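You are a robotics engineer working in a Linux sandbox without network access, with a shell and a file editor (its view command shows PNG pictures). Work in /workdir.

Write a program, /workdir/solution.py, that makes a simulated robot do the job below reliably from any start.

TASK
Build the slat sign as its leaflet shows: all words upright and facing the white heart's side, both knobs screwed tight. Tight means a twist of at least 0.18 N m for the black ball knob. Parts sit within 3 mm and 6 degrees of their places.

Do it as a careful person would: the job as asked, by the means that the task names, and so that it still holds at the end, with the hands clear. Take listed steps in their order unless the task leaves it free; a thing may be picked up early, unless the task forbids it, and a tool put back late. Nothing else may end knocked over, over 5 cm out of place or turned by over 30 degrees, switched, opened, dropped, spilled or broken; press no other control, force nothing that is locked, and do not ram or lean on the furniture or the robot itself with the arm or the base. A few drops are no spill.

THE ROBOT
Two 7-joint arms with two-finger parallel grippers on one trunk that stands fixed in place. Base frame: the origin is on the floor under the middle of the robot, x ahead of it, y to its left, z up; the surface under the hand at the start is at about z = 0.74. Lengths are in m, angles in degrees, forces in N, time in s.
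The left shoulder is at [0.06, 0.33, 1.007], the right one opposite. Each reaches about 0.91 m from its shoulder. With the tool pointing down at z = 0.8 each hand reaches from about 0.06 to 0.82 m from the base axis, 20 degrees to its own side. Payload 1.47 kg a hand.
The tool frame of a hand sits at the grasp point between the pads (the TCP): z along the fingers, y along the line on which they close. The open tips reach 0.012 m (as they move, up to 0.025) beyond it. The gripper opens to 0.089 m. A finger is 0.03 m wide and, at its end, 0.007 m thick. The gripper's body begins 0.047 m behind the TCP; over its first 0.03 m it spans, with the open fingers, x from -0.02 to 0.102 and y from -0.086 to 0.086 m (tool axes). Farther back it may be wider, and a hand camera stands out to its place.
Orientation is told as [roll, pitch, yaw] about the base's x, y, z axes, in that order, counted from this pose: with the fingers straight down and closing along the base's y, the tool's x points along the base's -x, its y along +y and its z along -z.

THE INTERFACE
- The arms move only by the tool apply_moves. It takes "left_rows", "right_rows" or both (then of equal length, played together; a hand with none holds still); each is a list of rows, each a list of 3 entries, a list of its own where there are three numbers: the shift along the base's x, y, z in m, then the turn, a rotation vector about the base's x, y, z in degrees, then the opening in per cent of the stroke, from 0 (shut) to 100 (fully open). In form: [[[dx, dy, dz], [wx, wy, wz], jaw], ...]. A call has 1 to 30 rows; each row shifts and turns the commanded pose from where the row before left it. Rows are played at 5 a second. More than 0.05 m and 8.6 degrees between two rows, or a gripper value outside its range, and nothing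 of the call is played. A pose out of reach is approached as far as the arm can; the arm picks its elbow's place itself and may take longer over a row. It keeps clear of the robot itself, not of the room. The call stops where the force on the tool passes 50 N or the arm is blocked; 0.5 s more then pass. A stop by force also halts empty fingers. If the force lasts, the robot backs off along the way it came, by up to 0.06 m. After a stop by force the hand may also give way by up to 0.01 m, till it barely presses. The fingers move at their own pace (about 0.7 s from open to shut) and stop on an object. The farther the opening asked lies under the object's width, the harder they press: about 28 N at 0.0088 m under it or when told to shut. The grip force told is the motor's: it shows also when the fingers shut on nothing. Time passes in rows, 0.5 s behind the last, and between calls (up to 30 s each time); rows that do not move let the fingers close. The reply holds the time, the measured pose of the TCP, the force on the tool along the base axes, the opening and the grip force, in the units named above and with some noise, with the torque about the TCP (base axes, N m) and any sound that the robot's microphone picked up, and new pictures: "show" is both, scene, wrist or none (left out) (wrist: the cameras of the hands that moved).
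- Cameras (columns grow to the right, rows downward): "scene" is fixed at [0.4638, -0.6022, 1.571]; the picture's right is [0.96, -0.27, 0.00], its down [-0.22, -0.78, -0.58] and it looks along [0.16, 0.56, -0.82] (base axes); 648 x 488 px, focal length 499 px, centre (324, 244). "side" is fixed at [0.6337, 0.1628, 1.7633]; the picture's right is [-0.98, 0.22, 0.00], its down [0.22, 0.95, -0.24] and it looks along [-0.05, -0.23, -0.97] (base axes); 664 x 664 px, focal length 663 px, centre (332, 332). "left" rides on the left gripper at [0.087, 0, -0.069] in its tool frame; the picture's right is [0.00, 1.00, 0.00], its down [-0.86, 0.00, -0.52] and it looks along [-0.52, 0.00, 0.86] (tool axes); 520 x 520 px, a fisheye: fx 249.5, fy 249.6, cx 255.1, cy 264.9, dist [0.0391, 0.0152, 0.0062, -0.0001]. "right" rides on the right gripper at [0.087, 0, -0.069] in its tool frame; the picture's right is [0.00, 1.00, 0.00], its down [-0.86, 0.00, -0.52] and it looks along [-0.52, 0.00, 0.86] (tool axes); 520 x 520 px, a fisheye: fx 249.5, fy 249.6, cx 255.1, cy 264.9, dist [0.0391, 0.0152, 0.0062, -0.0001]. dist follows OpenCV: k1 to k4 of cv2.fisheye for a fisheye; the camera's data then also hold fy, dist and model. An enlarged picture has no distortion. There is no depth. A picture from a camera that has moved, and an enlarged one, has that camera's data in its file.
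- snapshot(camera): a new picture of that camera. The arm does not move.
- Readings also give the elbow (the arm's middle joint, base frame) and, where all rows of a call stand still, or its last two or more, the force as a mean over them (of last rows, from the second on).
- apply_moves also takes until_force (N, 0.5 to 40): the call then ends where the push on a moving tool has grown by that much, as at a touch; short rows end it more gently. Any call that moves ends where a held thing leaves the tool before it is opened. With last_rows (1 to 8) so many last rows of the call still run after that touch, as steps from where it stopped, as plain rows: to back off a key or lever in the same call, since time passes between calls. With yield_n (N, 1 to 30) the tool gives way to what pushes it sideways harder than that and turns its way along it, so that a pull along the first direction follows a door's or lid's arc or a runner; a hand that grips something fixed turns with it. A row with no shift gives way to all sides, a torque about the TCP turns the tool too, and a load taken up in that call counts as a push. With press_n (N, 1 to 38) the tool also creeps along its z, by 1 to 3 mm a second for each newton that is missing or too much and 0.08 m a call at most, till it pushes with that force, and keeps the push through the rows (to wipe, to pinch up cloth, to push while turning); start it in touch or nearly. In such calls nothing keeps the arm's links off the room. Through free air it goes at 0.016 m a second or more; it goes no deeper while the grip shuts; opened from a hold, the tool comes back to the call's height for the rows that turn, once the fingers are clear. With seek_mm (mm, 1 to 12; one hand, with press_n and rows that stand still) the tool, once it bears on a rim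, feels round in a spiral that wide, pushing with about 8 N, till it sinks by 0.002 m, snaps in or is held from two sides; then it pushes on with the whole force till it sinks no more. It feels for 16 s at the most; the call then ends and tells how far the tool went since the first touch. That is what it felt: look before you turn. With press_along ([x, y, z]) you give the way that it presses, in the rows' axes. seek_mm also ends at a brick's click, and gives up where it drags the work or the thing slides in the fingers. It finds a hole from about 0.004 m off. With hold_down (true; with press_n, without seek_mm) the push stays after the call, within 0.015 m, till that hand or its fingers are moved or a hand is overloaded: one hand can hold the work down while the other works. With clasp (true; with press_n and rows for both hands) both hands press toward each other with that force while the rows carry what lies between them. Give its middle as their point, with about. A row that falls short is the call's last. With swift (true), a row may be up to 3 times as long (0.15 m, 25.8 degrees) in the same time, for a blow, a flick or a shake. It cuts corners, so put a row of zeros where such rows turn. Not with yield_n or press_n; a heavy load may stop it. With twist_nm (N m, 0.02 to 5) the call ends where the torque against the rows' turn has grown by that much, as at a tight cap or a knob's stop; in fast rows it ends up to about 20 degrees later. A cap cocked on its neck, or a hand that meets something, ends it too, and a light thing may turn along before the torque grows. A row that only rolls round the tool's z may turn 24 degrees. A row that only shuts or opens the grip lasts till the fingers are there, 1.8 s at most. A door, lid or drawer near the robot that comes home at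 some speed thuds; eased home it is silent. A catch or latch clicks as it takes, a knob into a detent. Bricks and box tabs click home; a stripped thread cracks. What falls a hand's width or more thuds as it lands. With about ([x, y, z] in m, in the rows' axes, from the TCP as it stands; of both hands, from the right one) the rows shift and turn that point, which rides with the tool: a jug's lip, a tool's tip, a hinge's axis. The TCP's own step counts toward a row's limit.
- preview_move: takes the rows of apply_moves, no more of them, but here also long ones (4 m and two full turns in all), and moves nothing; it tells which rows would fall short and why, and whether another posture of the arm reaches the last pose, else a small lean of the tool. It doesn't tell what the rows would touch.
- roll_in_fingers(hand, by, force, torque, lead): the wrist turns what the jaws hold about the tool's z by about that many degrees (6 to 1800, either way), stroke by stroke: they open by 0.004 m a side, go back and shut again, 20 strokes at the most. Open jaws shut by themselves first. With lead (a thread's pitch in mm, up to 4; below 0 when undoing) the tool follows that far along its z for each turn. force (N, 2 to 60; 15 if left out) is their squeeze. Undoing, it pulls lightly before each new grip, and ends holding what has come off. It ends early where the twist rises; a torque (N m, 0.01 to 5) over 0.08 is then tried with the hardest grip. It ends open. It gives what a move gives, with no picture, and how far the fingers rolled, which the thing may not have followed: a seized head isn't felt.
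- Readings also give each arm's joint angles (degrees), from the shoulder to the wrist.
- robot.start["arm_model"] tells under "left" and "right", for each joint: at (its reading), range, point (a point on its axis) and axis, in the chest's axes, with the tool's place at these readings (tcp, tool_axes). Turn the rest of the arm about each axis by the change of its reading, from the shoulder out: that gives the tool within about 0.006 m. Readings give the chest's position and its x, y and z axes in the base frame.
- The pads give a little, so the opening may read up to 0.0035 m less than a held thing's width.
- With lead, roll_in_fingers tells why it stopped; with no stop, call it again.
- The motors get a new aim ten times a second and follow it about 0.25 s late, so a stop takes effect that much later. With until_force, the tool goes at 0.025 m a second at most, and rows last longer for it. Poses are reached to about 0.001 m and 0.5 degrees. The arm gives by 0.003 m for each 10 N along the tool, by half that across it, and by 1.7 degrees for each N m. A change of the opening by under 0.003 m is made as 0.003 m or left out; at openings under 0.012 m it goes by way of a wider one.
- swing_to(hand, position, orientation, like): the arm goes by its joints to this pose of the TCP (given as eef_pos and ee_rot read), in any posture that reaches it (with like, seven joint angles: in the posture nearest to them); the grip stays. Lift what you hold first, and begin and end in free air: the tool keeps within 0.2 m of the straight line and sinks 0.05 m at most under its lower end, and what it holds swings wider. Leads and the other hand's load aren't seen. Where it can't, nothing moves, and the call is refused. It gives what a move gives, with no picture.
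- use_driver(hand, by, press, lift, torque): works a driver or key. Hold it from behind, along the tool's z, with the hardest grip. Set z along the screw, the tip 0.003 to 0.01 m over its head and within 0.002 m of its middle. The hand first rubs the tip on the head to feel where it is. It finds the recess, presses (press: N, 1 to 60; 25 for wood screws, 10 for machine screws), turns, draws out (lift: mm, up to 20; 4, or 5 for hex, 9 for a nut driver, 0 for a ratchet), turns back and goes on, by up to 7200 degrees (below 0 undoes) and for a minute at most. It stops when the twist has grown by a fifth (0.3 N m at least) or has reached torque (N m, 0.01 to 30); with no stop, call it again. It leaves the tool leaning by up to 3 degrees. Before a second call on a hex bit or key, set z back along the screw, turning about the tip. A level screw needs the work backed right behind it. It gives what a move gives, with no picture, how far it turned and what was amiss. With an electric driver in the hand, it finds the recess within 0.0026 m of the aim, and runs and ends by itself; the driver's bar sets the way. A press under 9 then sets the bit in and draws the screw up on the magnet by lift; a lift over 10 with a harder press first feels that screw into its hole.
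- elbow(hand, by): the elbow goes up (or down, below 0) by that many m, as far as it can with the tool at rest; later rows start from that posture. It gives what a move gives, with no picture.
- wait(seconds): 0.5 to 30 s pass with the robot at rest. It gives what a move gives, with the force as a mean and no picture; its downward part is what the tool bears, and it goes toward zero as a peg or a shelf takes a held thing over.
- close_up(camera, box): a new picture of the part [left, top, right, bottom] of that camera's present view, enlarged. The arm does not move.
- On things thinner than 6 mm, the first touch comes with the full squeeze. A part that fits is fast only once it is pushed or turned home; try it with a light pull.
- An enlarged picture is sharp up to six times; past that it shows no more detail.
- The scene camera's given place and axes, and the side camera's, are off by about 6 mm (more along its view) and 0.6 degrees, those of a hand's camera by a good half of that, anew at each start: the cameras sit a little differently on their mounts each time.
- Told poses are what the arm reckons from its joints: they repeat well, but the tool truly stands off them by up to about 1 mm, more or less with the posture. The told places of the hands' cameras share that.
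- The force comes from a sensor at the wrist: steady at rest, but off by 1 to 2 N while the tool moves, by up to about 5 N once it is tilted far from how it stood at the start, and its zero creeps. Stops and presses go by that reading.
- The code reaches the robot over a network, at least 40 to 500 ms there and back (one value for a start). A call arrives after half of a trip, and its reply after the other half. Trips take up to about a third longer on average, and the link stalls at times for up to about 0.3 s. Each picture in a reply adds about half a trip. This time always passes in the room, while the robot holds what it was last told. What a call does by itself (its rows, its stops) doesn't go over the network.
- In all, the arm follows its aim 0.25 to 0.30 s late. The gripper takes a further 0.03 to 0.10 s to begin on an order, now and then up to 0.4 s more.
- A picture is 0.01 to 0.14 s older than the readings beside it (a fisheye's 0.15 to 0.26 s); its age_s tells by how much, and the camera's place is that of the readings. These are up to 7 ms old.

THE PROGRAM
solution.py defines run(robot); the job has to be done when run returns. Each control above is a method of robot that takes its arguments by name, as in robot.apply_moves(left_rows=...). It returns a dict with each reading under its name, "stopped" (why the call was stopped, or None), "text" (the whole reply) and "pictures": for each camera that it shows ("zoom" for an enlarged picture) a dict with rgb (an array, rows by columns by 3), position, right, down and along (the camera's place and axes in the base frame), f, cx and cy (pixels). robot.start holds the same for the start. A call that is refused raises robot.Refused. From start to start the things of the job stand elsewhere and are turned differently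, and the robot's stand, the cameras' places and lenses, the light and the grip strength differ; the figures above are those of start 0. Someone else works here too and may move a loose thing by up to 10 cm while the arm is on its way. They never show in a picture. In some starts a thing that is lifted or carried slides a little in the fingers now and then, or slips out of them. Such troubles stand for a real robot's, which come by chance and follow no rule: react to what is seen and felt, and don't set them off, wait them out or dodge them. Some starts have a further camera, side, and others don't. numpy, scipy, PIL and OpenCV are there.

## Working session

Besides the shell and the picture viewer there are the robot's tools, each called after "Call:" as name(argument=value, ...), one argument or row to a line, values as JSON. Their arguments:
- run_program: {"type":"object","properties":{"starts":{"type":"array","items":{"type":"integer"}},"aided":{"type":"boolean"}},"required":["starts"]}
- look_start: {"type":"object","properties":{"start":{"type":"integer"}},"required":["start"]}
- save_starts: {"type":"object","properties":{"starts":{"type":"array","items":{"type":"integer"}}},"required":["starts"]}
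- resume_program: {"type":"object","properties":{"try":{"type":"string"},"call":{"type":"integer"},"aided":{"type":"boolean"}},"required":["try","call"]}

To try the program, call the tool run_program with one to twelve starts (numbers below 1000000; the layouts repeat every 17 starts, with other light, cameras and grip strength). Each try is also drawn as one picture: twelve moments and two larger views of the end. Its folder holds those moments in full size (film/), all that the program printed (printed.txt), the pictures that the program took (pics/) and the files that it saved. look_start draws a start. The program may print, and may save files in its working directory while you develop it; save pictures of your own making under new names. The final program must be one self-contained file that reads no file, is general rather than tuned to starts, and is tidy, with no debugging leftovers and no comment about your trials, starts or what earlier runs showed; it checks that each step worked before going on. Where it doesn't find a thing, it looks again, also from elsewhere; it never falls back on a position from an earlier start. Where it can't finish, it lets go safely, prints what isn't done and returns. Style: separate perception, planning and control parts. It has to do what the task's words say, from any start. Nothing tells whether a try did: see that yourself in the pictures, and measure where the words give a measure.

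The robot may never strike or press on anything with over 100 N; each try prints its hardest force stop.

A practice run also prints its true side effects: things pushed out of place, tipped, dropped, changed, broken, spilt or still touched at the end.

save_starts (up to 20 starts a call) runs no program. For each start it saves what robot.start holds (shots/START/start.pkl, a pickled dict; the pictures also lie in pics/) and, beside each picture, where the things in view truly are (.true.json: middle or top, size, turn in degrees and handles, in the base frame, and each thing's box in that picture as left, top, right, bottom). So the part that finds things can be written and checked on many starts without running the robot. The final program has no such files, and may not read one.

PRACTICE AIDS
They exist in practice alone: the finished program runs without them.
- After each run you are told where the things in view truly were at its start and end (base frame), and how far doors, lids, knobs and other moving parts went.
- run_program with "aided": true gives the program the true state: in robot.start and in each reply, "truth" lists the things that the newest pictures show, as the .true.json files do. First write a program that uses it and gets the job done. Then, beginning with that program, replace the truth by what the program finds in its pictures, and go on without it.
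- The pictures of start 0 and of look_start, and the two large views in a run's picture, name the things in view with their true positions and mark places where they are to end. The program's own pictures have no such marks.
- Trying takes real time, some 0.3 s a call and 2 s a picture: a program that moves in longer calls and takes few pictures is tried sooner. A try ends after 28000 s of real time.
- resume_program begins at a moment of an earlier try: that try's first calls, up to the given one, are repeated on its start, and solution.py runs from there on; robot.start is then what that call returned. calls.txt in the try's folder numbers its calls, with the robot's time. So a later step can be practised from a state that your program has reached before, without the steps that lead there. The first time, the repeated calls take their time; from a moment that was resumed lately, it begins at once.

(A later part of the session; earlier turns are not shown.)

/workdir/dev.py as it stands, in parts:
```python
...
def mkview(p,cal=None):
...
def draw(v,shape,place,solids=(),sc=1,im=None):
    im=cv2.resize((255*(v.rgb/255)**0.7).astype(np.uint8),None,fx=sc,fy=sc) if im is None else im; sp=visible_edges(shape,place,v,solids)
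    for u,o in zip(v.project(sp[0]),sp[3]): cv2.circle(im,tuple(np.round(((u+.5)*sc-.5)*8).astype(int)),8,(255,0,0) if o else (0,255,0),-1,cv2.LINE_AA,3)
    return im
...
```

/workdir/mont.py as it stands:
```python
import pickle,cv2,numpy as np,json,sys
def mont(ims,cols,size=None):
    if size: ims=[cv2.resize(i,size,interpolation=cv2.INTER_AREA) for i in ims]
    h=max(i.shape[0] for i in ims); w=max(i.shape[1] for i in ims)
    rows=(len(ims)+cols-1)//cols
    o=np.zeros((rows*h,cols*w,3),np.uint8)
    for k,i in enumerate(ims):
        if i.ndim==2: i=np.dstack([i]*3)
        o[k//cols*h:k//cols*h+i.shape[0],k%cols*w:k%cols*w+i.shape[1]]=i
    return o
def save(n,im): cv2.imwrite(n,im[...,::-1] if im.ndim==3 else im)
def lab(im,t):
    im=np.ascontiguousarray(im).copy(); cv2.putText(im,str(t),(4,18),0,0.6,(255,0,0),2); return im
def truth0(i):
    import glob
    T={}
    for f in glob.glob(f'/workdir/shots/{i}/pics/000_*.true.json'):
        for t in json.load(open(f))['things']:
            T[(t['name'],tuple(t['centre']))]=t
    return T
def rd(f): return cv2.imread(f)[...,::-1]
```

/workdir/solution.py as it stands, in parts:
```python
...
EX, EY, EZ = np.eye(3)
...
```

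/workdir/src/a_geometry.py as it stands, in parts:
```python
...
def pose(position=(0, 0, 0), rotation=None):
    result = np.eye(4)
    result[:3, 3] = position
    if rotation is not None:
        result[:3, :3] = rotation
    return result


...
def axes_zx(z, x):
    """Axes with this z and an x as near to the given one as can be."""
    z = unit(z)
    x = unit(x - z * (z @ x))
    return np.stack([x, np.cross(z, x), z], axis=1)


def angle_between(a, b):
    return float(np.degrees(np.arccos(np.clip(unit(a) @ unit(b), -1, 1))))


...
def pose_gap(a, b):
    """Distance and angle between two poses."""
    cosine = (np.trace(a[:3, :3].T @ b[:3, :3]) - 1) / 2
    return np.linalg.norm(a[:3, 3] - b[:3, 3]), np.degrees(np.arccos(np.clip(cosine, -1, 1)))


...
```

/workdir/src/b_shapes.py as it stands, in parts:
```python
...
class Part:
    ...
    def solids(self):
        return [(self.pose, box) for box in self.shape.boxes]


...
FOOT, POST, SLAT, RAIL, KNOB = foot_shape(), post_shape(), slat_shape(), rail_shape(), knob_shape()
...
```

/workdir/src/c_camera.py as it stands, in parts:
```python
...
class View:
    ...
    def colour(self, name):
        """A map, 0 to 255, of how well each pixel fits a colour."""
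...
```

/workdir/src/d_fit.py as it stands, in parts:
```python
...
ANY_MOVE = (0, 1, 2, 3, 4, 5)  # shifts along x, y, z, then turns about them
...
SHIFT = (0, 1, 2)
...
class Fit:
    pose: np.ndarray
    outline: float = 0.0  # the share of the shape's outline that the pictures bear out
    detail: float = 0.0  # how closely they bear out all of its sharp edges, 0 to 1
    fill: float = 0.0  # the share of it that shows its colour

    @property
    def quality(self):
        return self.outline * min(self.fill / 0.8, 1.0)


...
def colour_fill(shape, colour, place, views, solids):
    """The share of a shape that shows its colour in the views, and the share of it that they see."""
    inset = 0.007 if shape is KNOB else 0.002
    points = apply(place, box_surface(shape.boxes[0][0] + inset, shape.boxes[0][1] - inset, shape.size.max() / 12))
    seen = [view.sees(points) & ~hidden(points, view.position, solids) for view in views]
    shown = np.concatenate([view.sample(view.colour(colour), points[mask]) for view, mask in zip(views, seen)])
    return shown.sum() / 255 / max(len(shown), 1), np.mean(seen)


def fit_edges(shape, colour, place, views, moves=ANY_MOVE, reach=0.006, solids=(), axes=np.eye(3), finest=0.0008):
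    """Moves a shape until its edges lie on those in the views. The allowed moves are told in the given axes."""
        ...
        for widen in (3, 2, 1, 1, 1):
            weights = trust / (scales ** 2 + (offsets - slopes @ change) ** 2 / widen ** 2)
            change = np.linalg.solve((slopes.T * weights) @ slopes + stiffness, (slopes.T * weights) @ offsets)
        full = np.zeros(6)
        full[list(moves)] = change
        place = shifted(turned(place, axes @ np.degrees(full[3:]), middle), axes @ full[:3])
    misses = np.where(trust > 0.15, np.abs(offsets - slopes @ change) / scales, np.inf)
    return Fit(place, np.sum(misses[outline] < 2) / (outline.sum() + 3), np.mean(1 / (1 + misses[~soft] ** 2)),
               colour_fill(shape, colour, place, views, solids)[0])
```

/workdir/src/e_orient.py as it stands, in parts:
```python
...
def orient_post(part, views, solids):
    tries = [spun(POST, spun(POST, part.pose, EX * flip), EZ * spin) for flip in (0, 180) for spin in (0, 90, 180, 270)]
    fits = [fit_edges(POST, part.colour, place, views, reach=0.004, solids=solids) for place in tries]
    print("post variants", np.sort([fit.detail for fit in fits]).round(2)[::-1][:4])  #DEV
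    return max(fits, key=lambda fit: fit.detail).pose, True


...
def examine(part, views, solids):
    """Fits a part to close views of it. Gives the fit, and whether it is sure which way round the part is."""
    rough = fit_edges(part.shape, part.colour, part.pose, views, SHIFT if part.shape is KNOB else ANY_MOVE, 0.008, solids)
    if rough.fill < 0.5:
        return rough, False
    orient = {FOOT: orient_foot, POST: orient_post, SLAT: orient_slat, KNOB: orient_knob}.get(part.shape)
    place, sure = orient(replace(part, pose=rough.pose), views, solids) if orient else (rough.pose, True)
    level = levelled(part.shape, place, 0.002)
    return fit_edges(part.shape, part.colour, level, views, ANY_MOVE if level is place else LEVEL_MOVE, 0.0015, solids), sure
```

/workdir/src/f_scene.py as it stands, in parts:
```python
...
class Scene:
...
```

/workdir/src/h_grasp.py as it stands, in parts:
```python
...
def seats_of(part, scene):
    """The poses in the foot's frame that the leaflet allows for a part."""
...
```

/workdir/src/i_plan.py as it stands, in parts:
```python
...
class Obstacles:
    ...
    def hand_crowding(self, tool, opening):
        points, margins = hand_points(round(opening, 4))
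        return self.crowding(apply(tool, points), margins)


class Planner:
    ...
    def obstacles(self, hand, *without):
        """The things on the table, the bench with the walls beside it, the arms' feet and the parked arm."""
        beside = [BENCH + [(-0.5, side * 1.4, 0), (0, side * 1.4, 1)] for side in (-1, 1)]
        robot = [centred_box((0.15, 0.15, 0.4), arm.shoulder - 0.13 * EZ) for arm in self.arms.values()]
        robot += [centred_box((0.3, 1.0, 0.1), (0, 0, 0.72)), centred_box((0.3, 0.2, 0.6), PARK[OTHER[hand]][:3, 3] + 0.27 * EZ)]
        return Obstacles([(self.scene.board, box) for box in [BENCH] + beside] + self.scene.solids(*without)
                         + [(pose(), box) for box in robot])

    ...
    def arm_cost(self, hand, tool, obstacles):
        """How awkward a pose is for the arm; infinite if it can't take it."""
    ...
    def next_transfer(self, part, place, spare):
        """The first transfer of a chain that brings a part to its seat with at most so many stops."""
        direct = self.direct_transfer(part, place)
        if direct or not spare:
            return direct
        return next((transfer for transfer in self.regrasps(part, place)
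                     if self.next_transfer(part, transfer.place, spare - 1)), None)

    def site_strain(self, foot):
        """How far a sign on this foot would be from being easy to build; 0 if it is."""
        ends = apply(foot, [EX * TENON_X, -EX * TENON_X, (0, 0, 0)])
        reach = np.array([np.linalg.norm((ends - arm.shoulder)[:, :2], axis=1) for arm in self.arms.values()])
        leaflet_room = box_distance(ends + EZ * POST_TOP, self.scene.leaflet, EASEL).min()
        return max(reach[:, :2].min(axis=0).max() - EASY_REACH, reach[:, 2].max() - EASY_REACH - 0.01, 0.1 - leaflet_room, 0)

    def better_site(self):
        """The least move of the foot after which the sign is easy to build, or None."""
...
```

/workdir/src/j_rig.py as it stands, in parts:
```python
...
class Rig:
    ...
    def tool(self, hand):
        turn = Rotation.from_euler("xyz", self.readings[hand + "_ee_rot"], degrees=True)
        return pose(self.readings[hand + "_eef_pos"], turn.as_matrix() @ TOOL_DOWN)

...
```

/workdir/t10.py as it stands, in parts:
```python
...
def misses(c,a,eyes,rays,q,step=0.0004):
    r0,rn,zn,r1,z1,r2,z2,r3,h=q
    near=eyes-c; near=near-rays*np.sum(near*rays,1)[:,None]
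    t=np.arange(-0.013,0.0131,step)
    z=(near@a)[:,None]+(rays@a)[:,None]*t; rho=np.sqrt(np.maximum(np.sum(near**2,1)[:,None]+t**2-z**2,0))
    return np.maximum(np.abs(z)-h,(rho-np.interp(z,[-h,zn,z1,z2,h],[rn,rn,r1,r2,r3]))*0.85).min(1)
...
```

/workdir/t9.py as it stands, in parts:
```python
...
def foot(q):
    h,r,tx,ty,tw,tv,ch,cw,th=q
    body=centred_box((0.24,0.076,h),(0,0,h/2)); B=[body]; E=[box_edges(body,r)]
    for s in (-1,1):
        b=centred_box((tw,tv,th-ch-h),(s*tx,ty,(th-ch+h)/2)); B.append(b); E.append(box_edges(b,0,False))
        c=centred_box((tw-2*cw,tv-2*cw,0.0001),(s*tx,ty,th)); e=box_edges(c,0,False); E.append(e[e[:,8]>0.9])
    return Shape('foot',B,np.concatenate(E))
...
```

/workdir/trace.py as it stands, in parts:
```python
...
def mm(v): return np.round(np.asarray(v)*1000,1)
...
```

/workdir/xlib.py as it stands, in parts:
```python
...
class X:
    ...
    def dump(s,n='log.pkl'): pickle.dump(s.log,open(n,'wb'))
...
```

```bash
            if gap < 0.0004 and angle < 0.2:
                break
            self.aim[hand] = self.tool(hand)
            self.move(hand, goal, rest=SETTLE)

    def feel(self, hand, goal, force, step=0.005):
        """Moves toward a pose until the hand meets that force. Gives how far it stopped short."""
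        self.play({hand: self.rows(hand, goal, step)}, 1, until_force=force)
        return pose_gap(goal, self.tool(hand))[0]

    def set_opening(self, hand, opening):
        self.opening[hand] = opening
        self.play({hand: []}, 2)

    def swing(self, hand, goal):
        posture = self.arms[hand].posture(goal)
        if posture is None:
            raise Setback(f"the {hand} hand can't reach {goal[:3, 3].round(2)}")
        angles = Rotation.from_matrix(goal[:3, :3] @ TOOL_DOWN).as_euler("xyz", degrees=True)
        stopped = self.call("swing_to", hand=hand, position=goal[:3, 3].tolist(), orientation=angles.tolist(),
                            like=posture.tolist())["stopped"]
        self.aim[hand] = self.tool(hand) if stopped else goal
        if stopped:
            raise Setback(f"the {hand} hand didn't get there: {stopped}")

    def view_of(self, hand, picture):
        arm_points = np.concatenate([arm.links(self.joints(name)) for name, arm in self.arms.items()])
        view = View(picture, self.width(hand), self.calibration[hand], arm_points)
        trace_view(self, hand, view, picture)  #DEV
        return view

    def snapshot(self, hand):
        return self.view_of(hand, self.call("snapshot", camera=hand)["pictures"][hand])

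    def close_up(self, hand, points, margin=0.015):
        """An enlarged view of the points."""
        lens, calibration = self.lens[hand], self.calibration[hand]
        local = apply(inverse(self.tool(hand) @ calibration.mount @ calibration.offset), points)
        pixels = lens.pixels_of(local)
        spare = margin * lens.focal[0] / np.linalg.norm(local, axis=1, keepdims=True)
        low, high = (pixels - spare).min(axis=0), (pixels + spare).max(axis=0)
        half = int(np.clip((high - low).max() / 2, 40, 200))
        x, y = np.clip((low + high) / 2, half, np.array(lens.rgb.shape[1::-1]) - half).astype(int).tolist()
        reply = self.call("close_up", camera=hand, box=[x - half, y - half, x + half, y + half])
        return self.view_of(hand, reply["pictures"]["zoom"])


E
cat > trace.py <<'E'
import sys,pickle,time
np.set_printoptions(suppress=True,linewidth=200,legacy='1.25')
TR={'n':0,'truth':None,'t0':time.time()}
def mm(v): return np.round(np.asarray(v)*1000,1)
def pp(P): return f"{mm(P[:3,3])}{rotvec(P).round(1)}"
def trace_call(rig,name,a,r):
    TR['n']+=1; TR['truth']=r.get('truth')
    if name in('snapshot','close_up','preview_move'): return
    hs=[a['hand']] if 'hand' in a else [h for h in HANDS if h+'_rows' in a]
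    opt={k:v for k,v in a.items() if k not in('hand','left_rows','right_rows','position','orientation','like')}
    extra=' '.join(l for l in r['text'].split('\n') if not l.startswith(('left','right','chest','time','truth','stopped')))[:300]
    for h in hs:
        print(f"   #{TR['n']} t{r['time']:.0f} {name[:5]} {h[0]} {opt or ''} {mm(r[h+'_eef_pos'])} {r[h+'_ee_rot']} F{r[h+'_wrist_force']} M{r[h+'_moment'][2]} w{r[h+'_grip_width']*1000:.1f} {('STOP '+str(r['stopped'])) if r['stopped'] else ''} {extra}")
def trace_view(rig,hand,view,picture):
    p={k:v for k,v in picture.items() if k!='rgb'}; c=rig.calibration[hand]
    p.update(jpg=cv2.imencode('.png',view.rgb)[1],cam=hand,cal=(c.mount,c.shift,c.offset,c.gains),opening=view.opening,arm=view.arm_points,n=TR['n'],truth=TR['truth'])
    view.n=TR['n']
    with open('views.pkl','ab') as f: pickle.dump(p,f)
def trace_fit(what,part,fit):
    if fit.pose is None: print(' ',what,part.name,'NONE'); return
    c=apply(fit.pose,(part.shape.corners.min(0)+part.shape.corners.max(0))/2)
    key=part.name if part.shape is SLAT else part.shape.kind
    T=[t for t in TR['truth'] or [] if key in t['name']]; e=''
    if T:
        t=min(T,key=lambda t:np.linalg.norm(t['centre']-c)); e=f"| err {mm(c-t['centre'])} yaw {t['yaw']} tilt {t['tilt']}"
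    ch='' if part.pose is None else 'ch %.1fmm %.1fdeg'%tuple(np.multiply(pose_gap(part.pose,fit.pose),(1000,1)))
    print(f"  {what} #{TR['n']} {part.name} {mm(c)} y{heading(fit.pose[:3,0]):.1f} T{angle_between(fit.pose[:3,2],EZ):.1f} {ch} o{fit.outline:.2f} d{fit.detail:.2f} f{fit.fill:.2f} {e}")
    if TR['n']:
        with open('fits.pkl','ab') as f: pickle.dump((TR['n'],what,part.name,part.pose,fit.pose),f)
E
cat > dev.py <<'E'
import glob,sys,time
for _f in sorted(glob.glob('/workdir/src/*.py'))+['/workdir/trace.py']: exec(compile(open(_f).read(),_f,'exec'))
from mont import *
_S=pickle.load(open('/workdir/shots/0/start.pkl','rb')); ARMS={h:Arm(_S['arm_model'][h],pose(_S['chest position'])) for h in HANDS}
def mkview(p,cal=None):
    arm=np.concatenate([ARMS[h].links(np.array(p['state'][h+'_joint angles'])) for h in HANDS])
    v=View(p,p['state'][p['cam']+'_grip_width'],Calibration() if cal is None else Calibration(*cal[p['cam']][:4]),arm); v.tag=p['tag']; return v
def draw(v,shape,place,solids=(),sc=1,im=None):
    im=cv2.resize((255*(v.rgb/255)**0.7).astype(np.uint8),None,fx=sc,fy=sc) if im is None else im; sp=visible_edges(shape,place,v,solids)
    for u,o in zip(v.project(sp[0]),sp[3]): cv2.circle(im,tuple(np.round(((u+.5)*sc-.5)*8).astype(int)),8,(255,0,0) if o else (0,255,0),-1,cv2.LINE_AA,3)
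    return im
def stream(fn):
    with open(fn,'rb') as f:
        while True:
            try: yield pickle.load(f)
            except EOFError: return
def loadviews(d,ns=None):
    V={}
    for p in stream(f'/workdir/runs/{d}/views.pkl'):
        if ns is not None and p['n'] not in ns: continue
        p['rgb']=cv2.imdecode(p.pop('jpg'),1); v=View(p,p['opening'],Calibration(*p['cal']),p['arm']); v.n=p['n']; v.truth=p['truth']; v.p=p; V[v.n]=v
    return V
def shape_of(n): return dict(foot=FOOT,post=POST,slat=SLAT,rail=RAIL,knob=KNOB)[n.split()[-1]]
E
cat > t14.py <<'E'
from dev import *
cal=pickle.load(open('cal.pkl','rb')); out={}
for d in list(cal)[int(sys.argv[1])::2]:
    L=pickle.load(open(d+'/log.pkl','rb')); TR['truth']=list(truth0(int(d[-2:])%17).values())
    V=[mkview(p,cal[d]) for p in L if p['tag']=='survey']; t0=time.time(); S=Scene()
    z=np.mean([cal[d][h][4] for h in HANDS]); S.board=find_board(V,z); S.leaflet=find_leaflet(V,z-0.009); print('==',d[-2:],int(d[-2:])%17)
    S.find_parts(V); print('time',round(time.time()-t0))
    for part in S.parts:
        if part.pose is None: continue
        key=min((p['tag'] for p in L if isinstance(p['tag'],tuple)),key=lambda k:np.linalg.norm(part.middle-k[1]))
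        f,sure=examine(part,[mkview(p,cal[d]) for p in L if p['tag']==key],S.solids(part)); trace_fit('exam',part,f); part.pose=f.pose
    out[int(d[-2:])%17]=(S.board,S.leaflet,[p.pose for p in S.parts])
pickle.dump(out,open(f'found{sys.argv[1]}.pkl','wb'))
E
export OMP_NUM_THREADS=1; python3 t14.py 0 > o0.txt 2>&1 & python3 t14.py 1 > o1.txt 2>&1; wait; cat > chk.py <<'E'
import re,sys,numpy as np
for l in sys.stdin:
    m=re.search(r'(\w+) #\d+ (.*?) \[.* y(\S+) T(\S+) .*o(\S+) d(\S+) f(\S+) \| err \[(.*)\] yaw (\S+) tilt (\S+)',l)
    if m:
        w,n,y,T,o,d,f,e,ty,tt=m.groups(); e=np.abs(np.array(e.split(),float)).max(); dy=abs((float(y)-float(ty)+180)%360-180)
        if e>(5 if w=='found' else 3) or float(o)<0.75 or float(f)<0.7 or (w=='exam' and (abs(float(T)-float(tt))>4 and 'rail' not in n or dy>3 and n[-4:] in('foot','post'))): print(l,end='')
    elif l.startswith(('==','Trace')) or 'NONE' in l or 'Error' in l: print(l,end='')
E
cat o0.txt o1.txt | python3 chk.py; grep -h "post var" o0.txt o1.txt | cut -c14- | tr '\n' ' '; grep -h "word m" o0.txt o1.txt | cut -c13- | tr -s ' ' | tr '\n' ' ';  grep -h "knob v" o0.txt o1.txt | cut -c14- | tr '\n' ' '; grep -h time o0.txt | tr '\n' ' '
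```

```text
== 37 3
  exam #0 first post [ 667.  -260.9  801.5] y-174.9 T180.0 ch 129.8mm 180.0deg o0.97 d0.72 f0.96 | err [  0.    0.1 -24.5] yaw -175.0 tilt 0
  exam #0 second post [ 678.  -213.8  802.3] y178.4 T180.0 ch 130.7mm 180.0deg o0.89 d0.67 f0.99 | err [ -0.    0.2 -23.7] yaw 178.0 tilt 0
== 39 5
  exam #0 first post [ 436.5 -339.   800.7] y-22.7 T180.0 ch 129.8mm 180.0deg o0.95 d0.83 f0.98 | err [ -0.5   0.  -25.3] yaw -23.0 tilt 0
  exam #0 second post [ 554.7 -343.   800.7] y-166.6 T180.0 ch 130.0mm 180.0deg o0.95 d0.78 f0.87 | err [  0.7   0.  -25.3] yaw -167.0 tilt 0
== 41 7
  exam #0 first post [ 404.8 -397.8  755.7] y-40.0 T90.0 ch 0.6mm 0.0deg o0.93 d0.73 f0.78 | err [-0.2 -0.8 -0.3] yaw -104.0 tilt 90
  exam #0 second post [ 613.3 -300.5  800.2] y-13.7 T180.0 ch 129.7mm 180.0deg o0.88 d0.73 f0.83 | err [  0.3  -0.5 -25.8] yaw -14.0 tilt 0
== 43 9
  exam #0 first post [ 563.5 -348.4  801.2] y13.4 T180.0 ch 130.6mm 180.0deg o0.96 d0.81 f0.84 | err [ -0.5  -0.4 -24.8] yaw 13.0 tilt 0
  exam #0 second post [ 624.3 -287.1  801. ] y-141.1 T180.0 ch 130.0mm 180.0deg o0.97 d0.76 f0.92 | err [  0.3  -1.1 -25. ] yaw -141.0 tilt 0
== 47 13
  exam #0 first post [598.2  62.5 800.9] y-55.0 T180.0 ch 130.1mm 180.0deg o0.96 d0.71 f0.97 | err [  0.2   0.5 -25.1] yaw -54.0 tilt 0
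  exam #0 second post [ 542.5 -343.6  799.9] y158.7 T180.0 ch 129.5mm 180.0deg o0.95 d0.73 f0.94 | err [ -0.5   0.4 -26.1] yaw 159.0 tilt 0
  exam #0 black slat [369.3 268.2 747.5] y110.5 T77.8 ch 1.4mm 3.2deg o0.96 d0.74 f1.00 | err [ 0.3 -0.8 -0.5] yaw -70.0 tilt 102
== 49 15
  exam #0 first post [ 595.4 -428.6  800.4] y123.5 T180.0 ch 129.9mm 180.0deg o0.91 d0.54 f0.92 | err [ -0.6   0.4 -25.6] yaw 124.0 tilt 0
  exam #0 second post [ 600.9 -317.6  800.5] y-169.0 T180.0 ch 129.7mm 180.0deg o0.93 d0.64 f0.95 | err [ -0.1   0.4 -25.5] yaw -169.0 tilt 0
== 38 4
  found #0 second post [ 526.2 -523.3  751.5] y176.6 T90.6 ch 0.7mm 8.0deg o0.79 d0.48 f0.95 | err [ 2.2 24.7 -1.5] yaw 177.0 tilt 90
  exam #0 first post [ 636.5 -331.   799.3] y-115.8 T180.0 ch 129.3mm 180.0deg o0.96 d0.82 f0.97 | err [ -0.5  -0.  -26.7] yaw -116.0 tilt 0
  exam #0 second post [ 523.7 -546.4  753. ] y176.4 T91.2 ch 130.9mm 178.8deg o0.68 d0.55 f0.91 | err [-0.3  1.6 -0. ] yaw 177.0 tilt 90
== 40 6
  exam #0 first post [ 584.3 -375.6  791.4] y113.9 T180.0 ch 130.2mm 180.0deg o0.85 d0.64 f0.89 | err [  0.3   0.4 -25.6] yaw 114.0 tilt 0
  exam #0 second post [ 675.6 -265.9  782. ] y-88.1 T128.6 ch 129.8mm 179.7deg o0.74 d0.67 f0.94 | err [-18.4   0.1 -16. ] yaw -88.0 tilt 52
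== 42 8
  found #0 brown slat [293.  194.7 763.1] y43.0 T0.6 ch 0.0mm 0.6deg o0.73 d0.64 f0.76 | err [-1.   0.7 -1.9] yaw -137.0 tilt 0
  found #0 black slat [429.9 174.9 762.5] y-89.9 T1.1 ch 0.0mm 1.1deg o0.68 d0.57 f0.61 | err [-0.1 -0.1 -2.5] yaw -90.0 tilt 0
  exam #0 first post [ 463.  -314.4  800.6] y-19.9 T180.0 ch 129.6mm 180.0deg o0.75 d0.59 f1.00 | err [  0.    0.6 -25.4] yaw -19.0 tilt 0
  exam #0 second post [ 559.2 -294.6  801. ] y-43.1 T180.0 ch 130.3mm 180.0deg o0.90 d0.63 f0.99 | err [  0.2   0.4 -25. ] yaw -43.0 tilt 0
  exam #0 second knob [ 526.4 -439.7  754.7] y99.7 T140.4 ch 1.0mm 152.0deg o0.77 d0.62 f0.99 | err [0.4 0.3 0.7] yaw -139.0 tilt 135
== 45 11
  exam #0 first post [ 517.5 -211.   800.4] y-15.8 T180.0 ch 129.6mm 180.0deg o0.97 d0.81 f0.99 | err [  0.5  -0.  -25.6] yaw -16.0 tilt 0
  exam #0 second post [ 449.2 -303.3  800.9] y-135.7 T180.0 ch 130.2mm 180.0deg o0.96 d0.77 f0.93 | err [  0.2   0.7 -25.1] yaw -136.0 tilt 0
== 48 14
  exam #0 first post [ 360.6 -141.5  801.1] y35.1 T180.0 ch 130.3mm 180.0deg o0.97 d0.84 f0.99 | err [  0.6   0.5 -24.9] yaw 35.0 tilt 0
  exam #0 second post [ 448.2 -276.4  800.8] y-103.4 T180.0 ch 130.3mm 180.0deg o0.95 d0.77 f0.97 | err [  1.2  -0.4 -25.2] yaw -103.0 tilt 0
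== 50 16
  exam #0 first post [ 467.  -278.   801.5] y178.9 T180.0 ch 130.2mm 180.0deg o0.95 d0.67 f1.00 | err [  0.   -1.  -24.5] yaw 179.0 tilt 0
  exam #0 second post [ 533.8 -322.6  801.9] y2.2 T180.0 ch 130.6mm 180.0deg o0.87 d0.69 f0.99 | err [ -0.2   0.4 -24.1] yaw 2.0 tilt 0
 [0.73 0.71 0.71 0.69]  [0.68 0.68 0.68 0.67]  [0.86 0.81 0.6  0.58]  [0.84 0.78 0.57 0.57]  [0.73 0.67 0.66 0.59]  [0.73 0.65 0.54 0.51]  [0.81 0.81 0.59 0.55]  [0.81 0.75 0.55 0.55]  [0.74 0.72 0.55 0.53]  [0.79 0.75 0.54 0.53]  [0.67 0.58 0.48 0.45]  [0.75 0.64 0.52 0.48]  [0.82 0.75 0.56 0.55]  [0.51 0.43 0.42 0.4 ]  [0.7  0.64 0.51 0.49]  [0.67 0.62 0.56 0.53]  [0.66 0.61 0.47 0.46]  [0.71 0.62 0.52 0.48]  [0.81 0.75 0.57 0.57]  [0.78 0.74 0.56 0.54]  [0.85 0.82 0.59 0.57]  [0.82 0.76 0.56 0.55]  [0.79 0.7  0.53 0.52]  [0.71 0.64 0.49 0.47]  [0.18 0.04 0.88 0. ]  [0.25 0. 0.93 0. ]  [0. 0. 0.84 0.33]  [0.14 0. 0.87 0.02]  [0.21 0.02 0.88 0.03]  [0. 0.18 0.12 0.9 ]  [0. 0. 0.83 0.26]  [0.16 0.14 0.07 0.91]  [0.21 0.21 0.13 0.87]  [0. 0. 0.13 0. ]  [0. 0. 0.84 0.26]  [0. 0.02 0. 0. ]  [0.12 0.87 0.24 0.18]  [0. 0.25 0.11 0.92]  [0. 0. 0.14 0.85]  [0. 0.14 0. 0.88]  [0.24 0.15 0.03 0.86]  [0. 0.05 0. 0.04]  [0. 0. 0.84 0.25]  [0.04 0. 0.06 0. ]  [0.2 0.31 0.89 0.16]  [0.22 0. 0.92 0.02]  [0. 0. 0.24 0.85]  [0.15 0. 0.89 0.05]  [0.14 0.2 0. 0.88]  [0. 0. 0. 0.08]  [0. 0. 0.26 0.83]  [0. 0.15 0.06 0.88]  [0.18 0.19 0.03 0.89]  [0. 0.23 0.11 0.93]  [0. 0. 0.26 0.85]  [0.02 0.15 0. 0.91]  [0.21 0.06 0.87 0. ]  [0. 0.23 0.11 0.89]  [0. 0. 0.27 0.84]  [0. 0.13 0. 0.89]  [0.21 0.18 0. 0.88]  [0. 0.23 0.02 0.93]  [0. 0. 0.24 0.83]  [0.06 0.12 0. 0.87]  [0.02 0.21 0. 0.89]  [0.03 0.25 0.1 0.9 ]  [0. 0. 0.86 0.25]  [0.12 0.15 0.06 0.89]  [0.29 0.19 0.48 0.03]  [0.19 0. 0.91 0. ]  [0. 0. 0.79 0.34]  [0.14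 0. 0.89 0.02]  (0.89, 2) [(0.66, 53), (0.61, 177)]  (0.89, 2) [(0.7, 51), (0.64, 178)]  (0.87, 0) [(0.65, 90), (0.62, 53)]  (0.79, 90) [(0.58, 94), (0.58, 55)]  (0.91, 1) [(0.64, 178), (0.64, 53)]  (0.9, 1) [(0.69, 54), (0.69, 51)]  (0.92, 1) [(0.65, 177), (0.57, 105)]  (0.9, 2) [(0.65, 178), (0.65, 49)]  (0.9, 1) [(0.67, 55), (0.58, 177)]  (0.91, 1) [(0.68, 53), (0.6, 177)]  (0.84, 27) [(0.57, 43), (0.53, 83)]  (0.89, 1) [(0.6, 178), (0.59, 56)]  (0.84, 26) [(0.61, 45), (0.49, 27)]  (0.9, 1) [(0.69, 50), (0.64, 133)]  (0.92, 1) [(0.67, 55), (0.62, 178)]  (0.91, 1) [(0.7, 54), (0.63, 178)]  (0.89, 2) [(0.65, 52), (0.61, 178)]  (0.93, 140) [(0.72, 39), (0.7, 26)]  (0.91, 1) [(0.65, 178), (0.65, 53)]  (0.91, 1) [(0.65, 178), (0.64, 53)]  (0.91, 1) [(0.63, 178), (0.63, 55)]  (0.89, 0) [(0.66, 52), (0.65, 53)]  (0.85, 2) [(0.67, 51), (0.64, 55)]  (0.9, 1) [(0.65, 50), (0.63, 178)] time 46 time 39 time 31 time 32 time 39 time 40 
```

```bash
cd /workdir && python3 - <<'E'
s=open('src/d_fit.py').read()
s=s.replace('''    fill: float = 0.0  # the share of it that shows its colour
''','''    evidence: float = 0.0  # how many more spots on those edges are seen than missed
    fill: float = 0.0  # the share of it that shows its colour
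''').replace('''               colour_fill(shape, colour, place, views, solids)[0])''','''               np.sum(np.sign(1.5 - misses[~soft])), colour_fill(shape, colour, place, views, solids))''')
s=s.replace('''views, and the share of it that they see."""''','''views."""''').replace('max(len(shown), 1), np.mean(seen)','max(len(shown), 1)')
open('src/d_fit.py','w').write(s)
s=open('src/e_orient.py').read()
s=s.replace('''reach=0.004, solids=solids) for place in tries]
    print("post variants", np.sort([fit.detail for fit in fits]).round(2)[::-1][:4])  #DEV
    return max(fits, key=lambda fit: fit.detail).pose, True''','''reach=0.005, solids=solids) for place in tries if place[2, 2] > -0.5]
    print("post variants", np.sort([fit.evidence for fit in fits])[::-1][:3])  #DEV
    return max(fits, key=lambda fit: fit.evidence).pose, True''')
open('src/e_orient.py','w').write(s)
E
cat > t22.py <<'E'
from dev import *
cal=pickle.load(open('cal.pkl','rb')); FO={**pickle.load(open('found0.pkl','rb')),**pickle.load(open('found1.pkl','rb'))}; ims=[]
for d in cal:
    k=int(d[-2:])%17; L=pickle.load(open(d+'/log.pkl','rb')); TR['truth']=list(truth0(k).values()); S=Scene(); S.board,S.leaflet,PP=FO[k]
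    for p,P in zip(S.parts,PP): p.pose=P
    for part in S.posts:
        key=min((p['tag'] for p in L if isinstance(p['tag'],tuple)),key=lambda k:np.linalg.norm(part.middle-k[1])); V=[mkview(p,cal[d]) for p in L if p['tag']==key]
        f,sure=examine(part,V,S.solids(part)); trace_fit('exam',part,f); part.pose=f.pose
        if k==3 and part is S.posts[1] or (k in(4,6) and part is S.posts[1]): ims+=[draw(v,POST,f.pose,S.solids(part)) for v in V]+[V[0].colour('white')]
    FO[k]=(S.board,S.leaflet,[p.pose for p in S.parts])
pickle.dump(FO,open('found.pkl','wb')); save('v/a.png',mont(ims,3,(450,450)))
E
python3 t22.py > o0.txt; python3 chk.py < o0.txt; grep -h "post var" o0.txt | cut -c14- | tr '\n' ' '
```

```text
  exam #0 second post [ 523.4 -546.3  751.5] y176.6 T90.0 ch 3.0mm 1.6deg o0.67 d0.63 f0.91 | err [-0.6  1.7 -1.5] yaw 177.0 tilt 90
  exam #0 second post [ 694.3 -265.2  796.9] y-88.1 T51.4 ch 130.1mm 180.0deg o0.74 d0.62 f0.94 | err [ 0.3  0.8 -1.1] yaw -88.0 tilt 52
  exam #0 first post [ 404.8 -397.8  755.7] y-40.0 T90.0 ch 0.0mm 0.0deg o0.93 d0.73 f0.78 | err [-0.2 -0.8 -0.3] yaw -104.0 tilt 90
 [305. 192. -50.]  [257. 191.  -3.]  [256. 137. -60.]  [112.   4. -20.]  [241. 137. -56.]  [251. 133. -74.]  [218. 101. -87.]  [225. 129. -59.]  [309. 245. 199.]  [201. 105. -43.]  [149.  56. -38.]  [191. 113. -55.]  [296. 168. -24.]  [284. 159. -16.]  [269. 153. -42.]  [272. 146. -64.]  [249. 139. -18.]  [290. 152. -72.]  [269. 149. -21.]  [260. 152. -40.]  [182.  67. -54.]  [207.  81. -52.]  [283. 121. -54.]  [205. 100. -60.] 
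```

View /workdir/v/a.png

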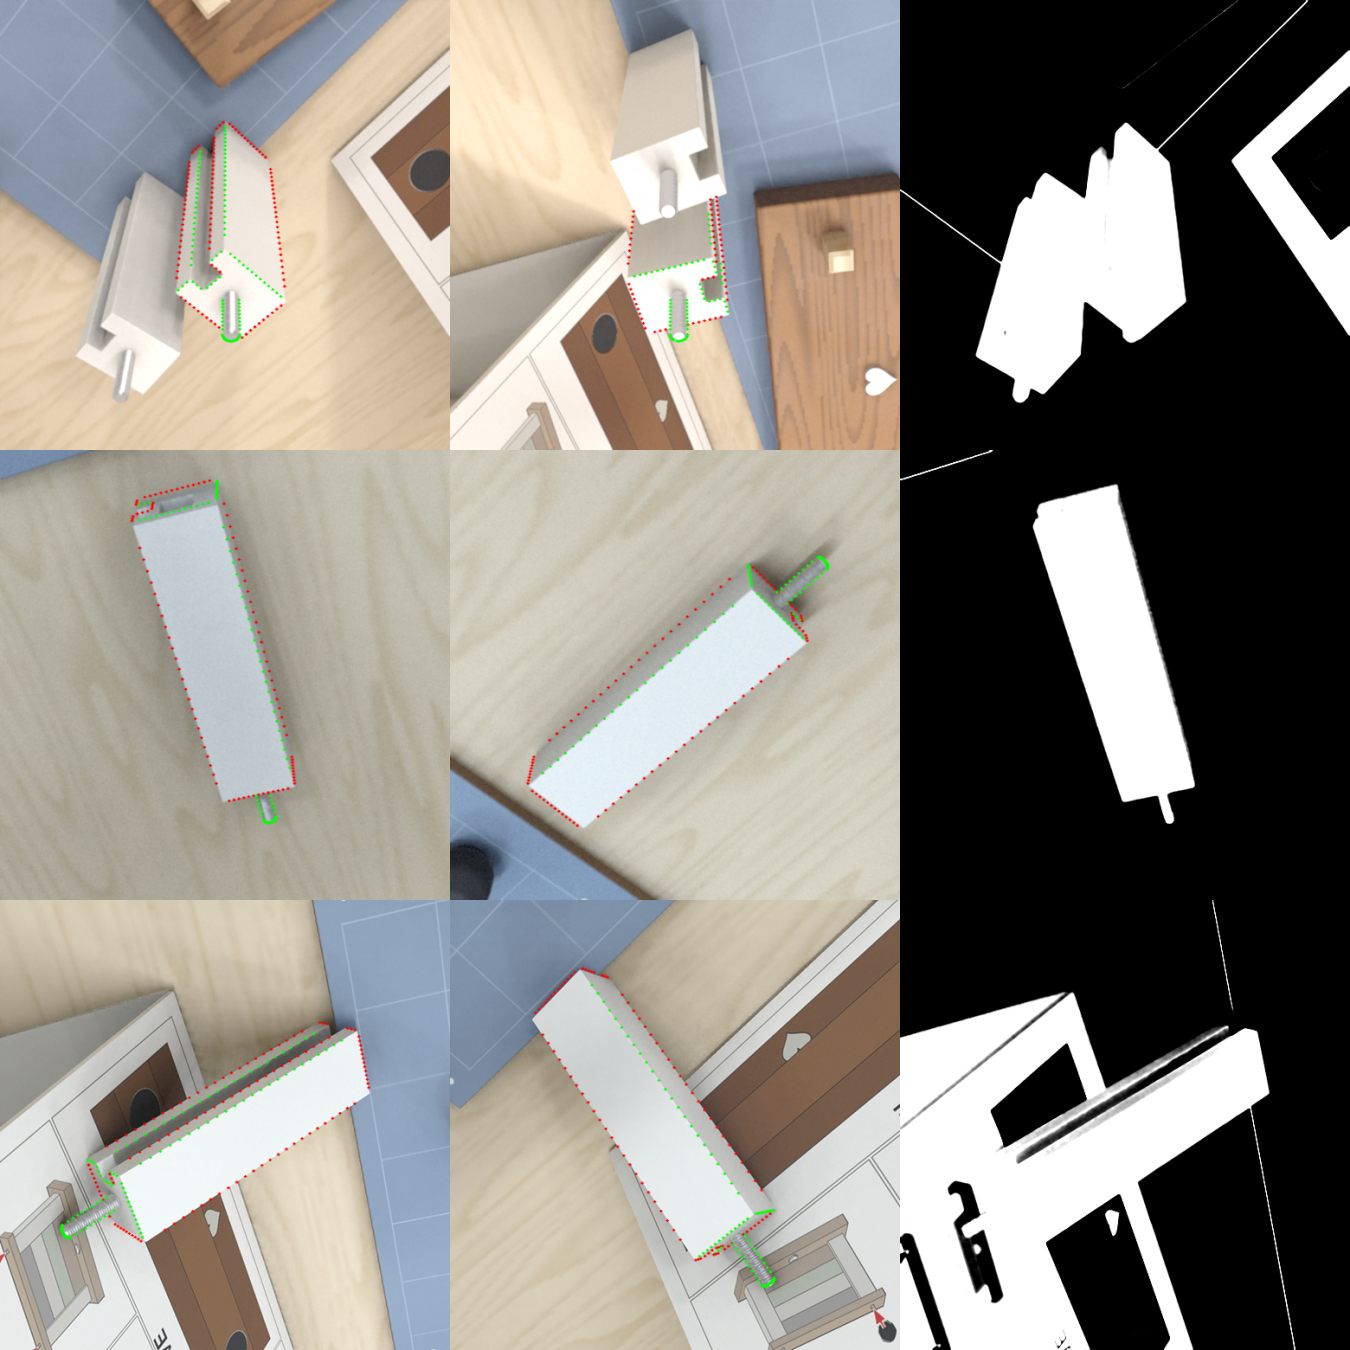

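```bash
cd /workdir && python3 - <<'E'
s=open('src/e_orient.py').read()
s=s.replace('''    rough = fit_edges(part.shape, part.colour, part.pose, views, SHIFT if part.shape is KNOB else ANY_MOVE, 0.008, solids)
''','''    moves = SHIFT if part.shape is KNOB else ANY_MOVE
    rough = max((fit_edges(part.shape, part.colour, part.pose, views, moves, reach, solids) for reach in (0.005, 0.02)),
                key=lambda fit: fit.quality)
''')
open('src/e_orient.py','w').write(s)
E
cat > t23.py <<'E'
from dev import *
FO=pickle.load(open('found.pkl','rb'))
for k in map(int,sys.argv[1:]):
    S=Scene(); S.board,S.leaflet,PP=FO[k]
    for p,P in zip(S.parts,PP): p.pose=P
    Pl=Planner(S,ARMS); print('==',k,'strain',round(Pl.site_strain(S.foot.pose),3),end=' ')
    if Pl.site_strain(S.foot.pose):
        t0=time.time(); t=Pl.better_site(); print('move foot',t and (t.hand,np.round(pose_gap(t.place,S.foot.pose),3)),round(time.time()-t0),end=' ')
        if t: S.foot.pose=t.place
    for part in S.posts+S.slats+[S.rail]+S.knobs:
        for i in range(5):
            if part.shape is KNOB and part.pose[2,2]<0.999: part.pose=pose(part.middle,axes_zx(part.pose[:3,2],-EZ))
            t0=time.time(); t=next(filter(None,(Pl.next_transfer(part,part.pose,n) for n in range(3))),None); dt=time.time()-t0
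            if t is None: print('\n  NONE',part.name,round(dt)); part.seat=seats_of(part,S)[0]; part.pose=S.foot.pose@part.seat; break
            tl=lambda P:round(angle_between((P@t.grasp.tool)[:3,2],-EZ))
            if t.seat is not None:
                print(f"{part.name[:2]}{part.name[-4]}:{t.hand[0]},{t.grasp.cost:.1f},{dt:.0f}s",end=' '); part.seat=t.seat; part.pose=S.foot.pose@t.seat; break
            print('\n    ',part.name,t.hand,'leans',tl(part.pose),tl(t.place),'up',t.place[2,:3].round(1),'at',t.place[:2,3].round(2),'g',mm(t.grasp.tool[:3,3]),f'{dt:.0f}s',end=' '); part.pose=t.place
    print(flush=True)
E
export OMP_NUM_THREADS=1; timeout 550 python3 t23.py 3 5 7 9 13 15 > o0.txt 2>&1 & timeout 550 python3 t23.py 4 6 8 11 14 16 > o1.txt 2>&1; wait; cat o0.txt o1.txt
```

```text
== 3 strain 0.018 move foot ('right', array([0.028, 0.   ])) 0 fip:r,0.6,0s sep:r,0.7,0s brs:l,0.1,0s 
     green slat right leans 41 55 up [1. 0. 0.] at [0.43 0.06] g [ 52.6 -23.8   0. ] 11s 
     green slat left leans 45 45 up [0. 0. 1.] at [0.43 0.06] g [ 6.7  0.  21.4] 2s grs:r,0.0,0s whs:l,0.0,0s bls:l,0.3,0s rar:r,0.0,0s fik:r,0.0,0s 
     second knob right leans 20 20 up [0. 0. 1.] at [0.43 0.  ] g [-0.3  0.  18.8] 1s sek:l,0.0,0s 
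== 5 strain 0 fip:r,0.0,0s sep:r,0.5,0s brs:l,0.0,0s grs:r,0.0,0s whs:l,0.1,0s bls:r,0.0,0s rar:l,0.0,0s fik:r,0.0,0s 
  NONE second knob 21

== 7 strain 0 
     first post right leans 35 55 up [0. 0. 1.] at [0.41 0.03] g [19.8  0.  67.9] 3s fip:r,0.0,0s sep:r,0.0,0s brs:l,0.3,0s grs:l,0.0,0s whs:l,0.0,0s bls:l,0.0,0s rar:r,0.0,0s fik:r,0.0,1s sek:r,0.0,0s 
== 9 strain 0 fip:r,0.0,0s sep:r,0.3,0s brs:l,0.1,0s grs:l,0.0,0s whs:r,0.3,0s bls:r,0.0,0s rar:r,0.0,0s fik:r,0.0,0s sek:r,0.0,0s 
== 13 strain 0.038 move foot ('right', array([0.063, 0.   ])) 0 fip:l,0.0,0s sep:r,0.5,0s brs:r,0.0,0s grs:l,0.0,0s whs:l,0.3,0s 
     black slat left leans 60 35 up [1. 0. 0.] at [0.59 0.07] g [59.  21.8  0. ] 11s 
     black slat left leans 55 35 up [0. 0. 1.] at [0.48 0.07] g [ 3.2  0.  22.3] 2s bls:r,0.0,0s rar:r,0.0,0s fik:r,0.0,0s sek:r,0.0,0s 
== 15 strain 0.025 move foot ('right', array([0.051, 0.   ])) 0 fip:r,0.0,0s sep:r,0.5,0s brs:l,0.1,0s grs:r,0.0,0s whs:r,0.0,0s bls:r,0.3,0s rar:r,0.0,0s 
     first knob left leans 20 7 up [0. 0. 1.] at [ 0.41 -0.06] g [-8.3  0.  16.9] 1s fik:r,0.0,0s sek:r,0.0,0s 
== 4 strain 0 fip:r,0.0,0s 
     second post right leans 35 55 up [0. 0. 1.] at [ 0.57 -0.23] g [  0.  -19.3  67.6] 2s sep:r,0.6,0s brs:l,0.0,0s grs:r,0.3,0s whs:l,0.3,0s bls:l,0.3,0s rar:r,0.0,0s fik:l,0.0,0s sek:r,0.0,0s 
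== 6 strain 0 fip:r,0.0,0s 
     second post right leans 4 55 up [0. 0. 1.] at [0.32 0.02] g [  0.  -19.3  47.6] 1s sep:l,0.0,0s brs:l,0.0,0s grs:l,0.0,0s whs:l,0.3,0s bls:r,0.3,0s rar:r,0.0,0s fik:r,0.0,0s 
     second knob right leans 20 20 up [0. 0. 1.] at [ 0.32 -0.01] g [-0.3  0.  18.8] 1s sek:r,0.0,0s 
== 8 strain 0 fip:r,0.0,0s sep:r,0.0,0s brs:r,0.0,0s grs:r,0.0,0s whs:r,0.0,0s bls:l,0.0,0s rar:l,0.0,0s fik:r,0.0,0s 
  NONE second knob 30

== 11 strain 0 fip:r,0.0,0s sep:r,0.5,0s brs:r,0.3,0s grs:l,0.0,0s whs:l,0.3,0s bls:l,0.1,0s rar:l,0.2,0s fik:l,0.0,1s sek:r,0.0,0s 
== 14 strain 0 fip:l,0.0,0s sep:r,0.0,0s brs:l,0.3,0s grs:r,0.3,0s whs:r,0.0,0s bls:l,0.0,0s rar:l,0.0,0s fik:r,0.0,0s sek:r,0.0,0s 
== 16 strain 0 fip:r,0.5,0s sep:r,0.0,0s brs:l,0.0,0s grs:r,0.0,0s whs:r,0.0,0s bls:l,0.0,0s rar:l,0.4,0s fik:r,0.0,0s sek:r,0.0,0s 
```

```bash
cd /workdir && cat > t24.py <<'E'
from dev import *
FO=pickle.load(open('found.pkl','rb')); k=8
S=Scene(); S.board,S.leaflet,PP=FO[k]; S.foot.pose=PP[0]; part=S.knobs[1]
Pl=Planner(S,ARMS); P=pose((0.45,0.0+.1,0.7625),axes_zx(EY,-EZ)); ob=Pl.obstacles('left',part)
for g in TURNING_GRASPS[KNOB][44:66]:
    T=P@g.tool; print(T[:3,2].round(2),mm(T[:3,3]-P[:3,3]),g.tool[:3,2].round(2),g.width,ob.hand_crowding(T,0.04),Pl.arm_cost('left',T,ob))
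print(PP[-1].round(2),FO[5][2][-1].round(2))
E
python3 t24.py | tail -24
```

```text
[ 0.   -0.34 -0.94] [ 0.   0.3 18.8] [ 0.94  0.   -0.34] 0.028 inf 0.0003894056660506091
[ 0.    0.57 -0.82] [ 0.  -2.8 19.7] [0.82 0.   0.57] 0.028 2.950979556616387 0.00019395015069122165
[ 0.    0.57 -0.82] [ 0.  -2.8 19.7] [0.82 0.   0.57] 0.028 2.627665835850981 0.4253701939222334
[ 0.   -0.57 -0.82] [ 0.   2.8 19.7] [ 0.82  0.   -0.57] 0.028 2.3917640493468415 0.2163523124859487
[ 0.   -0.57 -0.82] [ 0.   2.8 19.7] [ 0.82  0.   -0.57] 0.028 2.863211028817088 0.0002149452409659127
[ 0.    0.71 -0.71] [ 0.  -6.2 19. ] [0.71 0.   0.71] 0.028 inf 0.00020850557137780875
[ 0.    0.71 -0.71] [ 0.  -6.2 19. ] [0.71 0.   0.71] 0.028 2.326348843631221 0.4548900224761103
[ 0.   -0.71 -0.71] [ 0.   6.2 19. ] [ 0.71  0.   -0.71] 0.028 2.8275029143946018 0.3546008879976706
[ 0.   -0.71 -0.71] [ 0.   6.2 19. ] [ 0.71  0.   -0.71] 0.028 inf 9.043972116445429e-05
[ 0.    0.82 -0.57] [ 0.  -9.4 17.6] [0.57 0.   0.82] 0.028 inf 0.0002437064124187381
[ 0.    0.82 -0.57] [ 0.  -9.4 17.6] [0.57 0.   0.82] 0.028 2.438191654047724 0.47013975489730686
[ 0.   -0.82 -0.57] [ 0.   9.4 17.6] [ 0.57  0.   -0.82] 0.028 inf 0.4567372143196495
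[ 0.   -0.82 -0.57] [ 0.   9.4 17.6] [ 0.57  0.   -0.82] 0.028 inf 2.752366750908824e-05
[ 0.    0.88 -0.47] [  0.  -11.5  16.3] [0.47 0.   0.88] 0.028 inf 0.00029549532570640407
[ 0.    0.88 -0.47] [  0.  -11.5  16.3] [0.47 0.   0.88] 0.028 2.943560087420827 0.47319116637399355
[ 0.   -0.88 -0.47] [ 0.  11.5 16.3] [ 0.47  0.   -0.88] 0.028 inf 0.5131109200991967
[ 0.   -0.88 -0.47] [ 0.  11.5 16.3] [ 0.47  0.   -0.88] 0.028 inf 9.03867238268302e-06
[[-0.13  0.99  0.05  0.53]
 [ 0.76  0.13 -0.64 -0.44]
 [-0.64 -0.04 -0.77  0.75]
 [ 0.    0.    0.    1.  ]] [[ 0.01  0.01 -1.    0.22]
 [-0.17 -0.99 -0.01 -0.31]
 [-0.99  0.17 -0.01  0.75]
 [ 0.    0.    0.    1.  ]]
```

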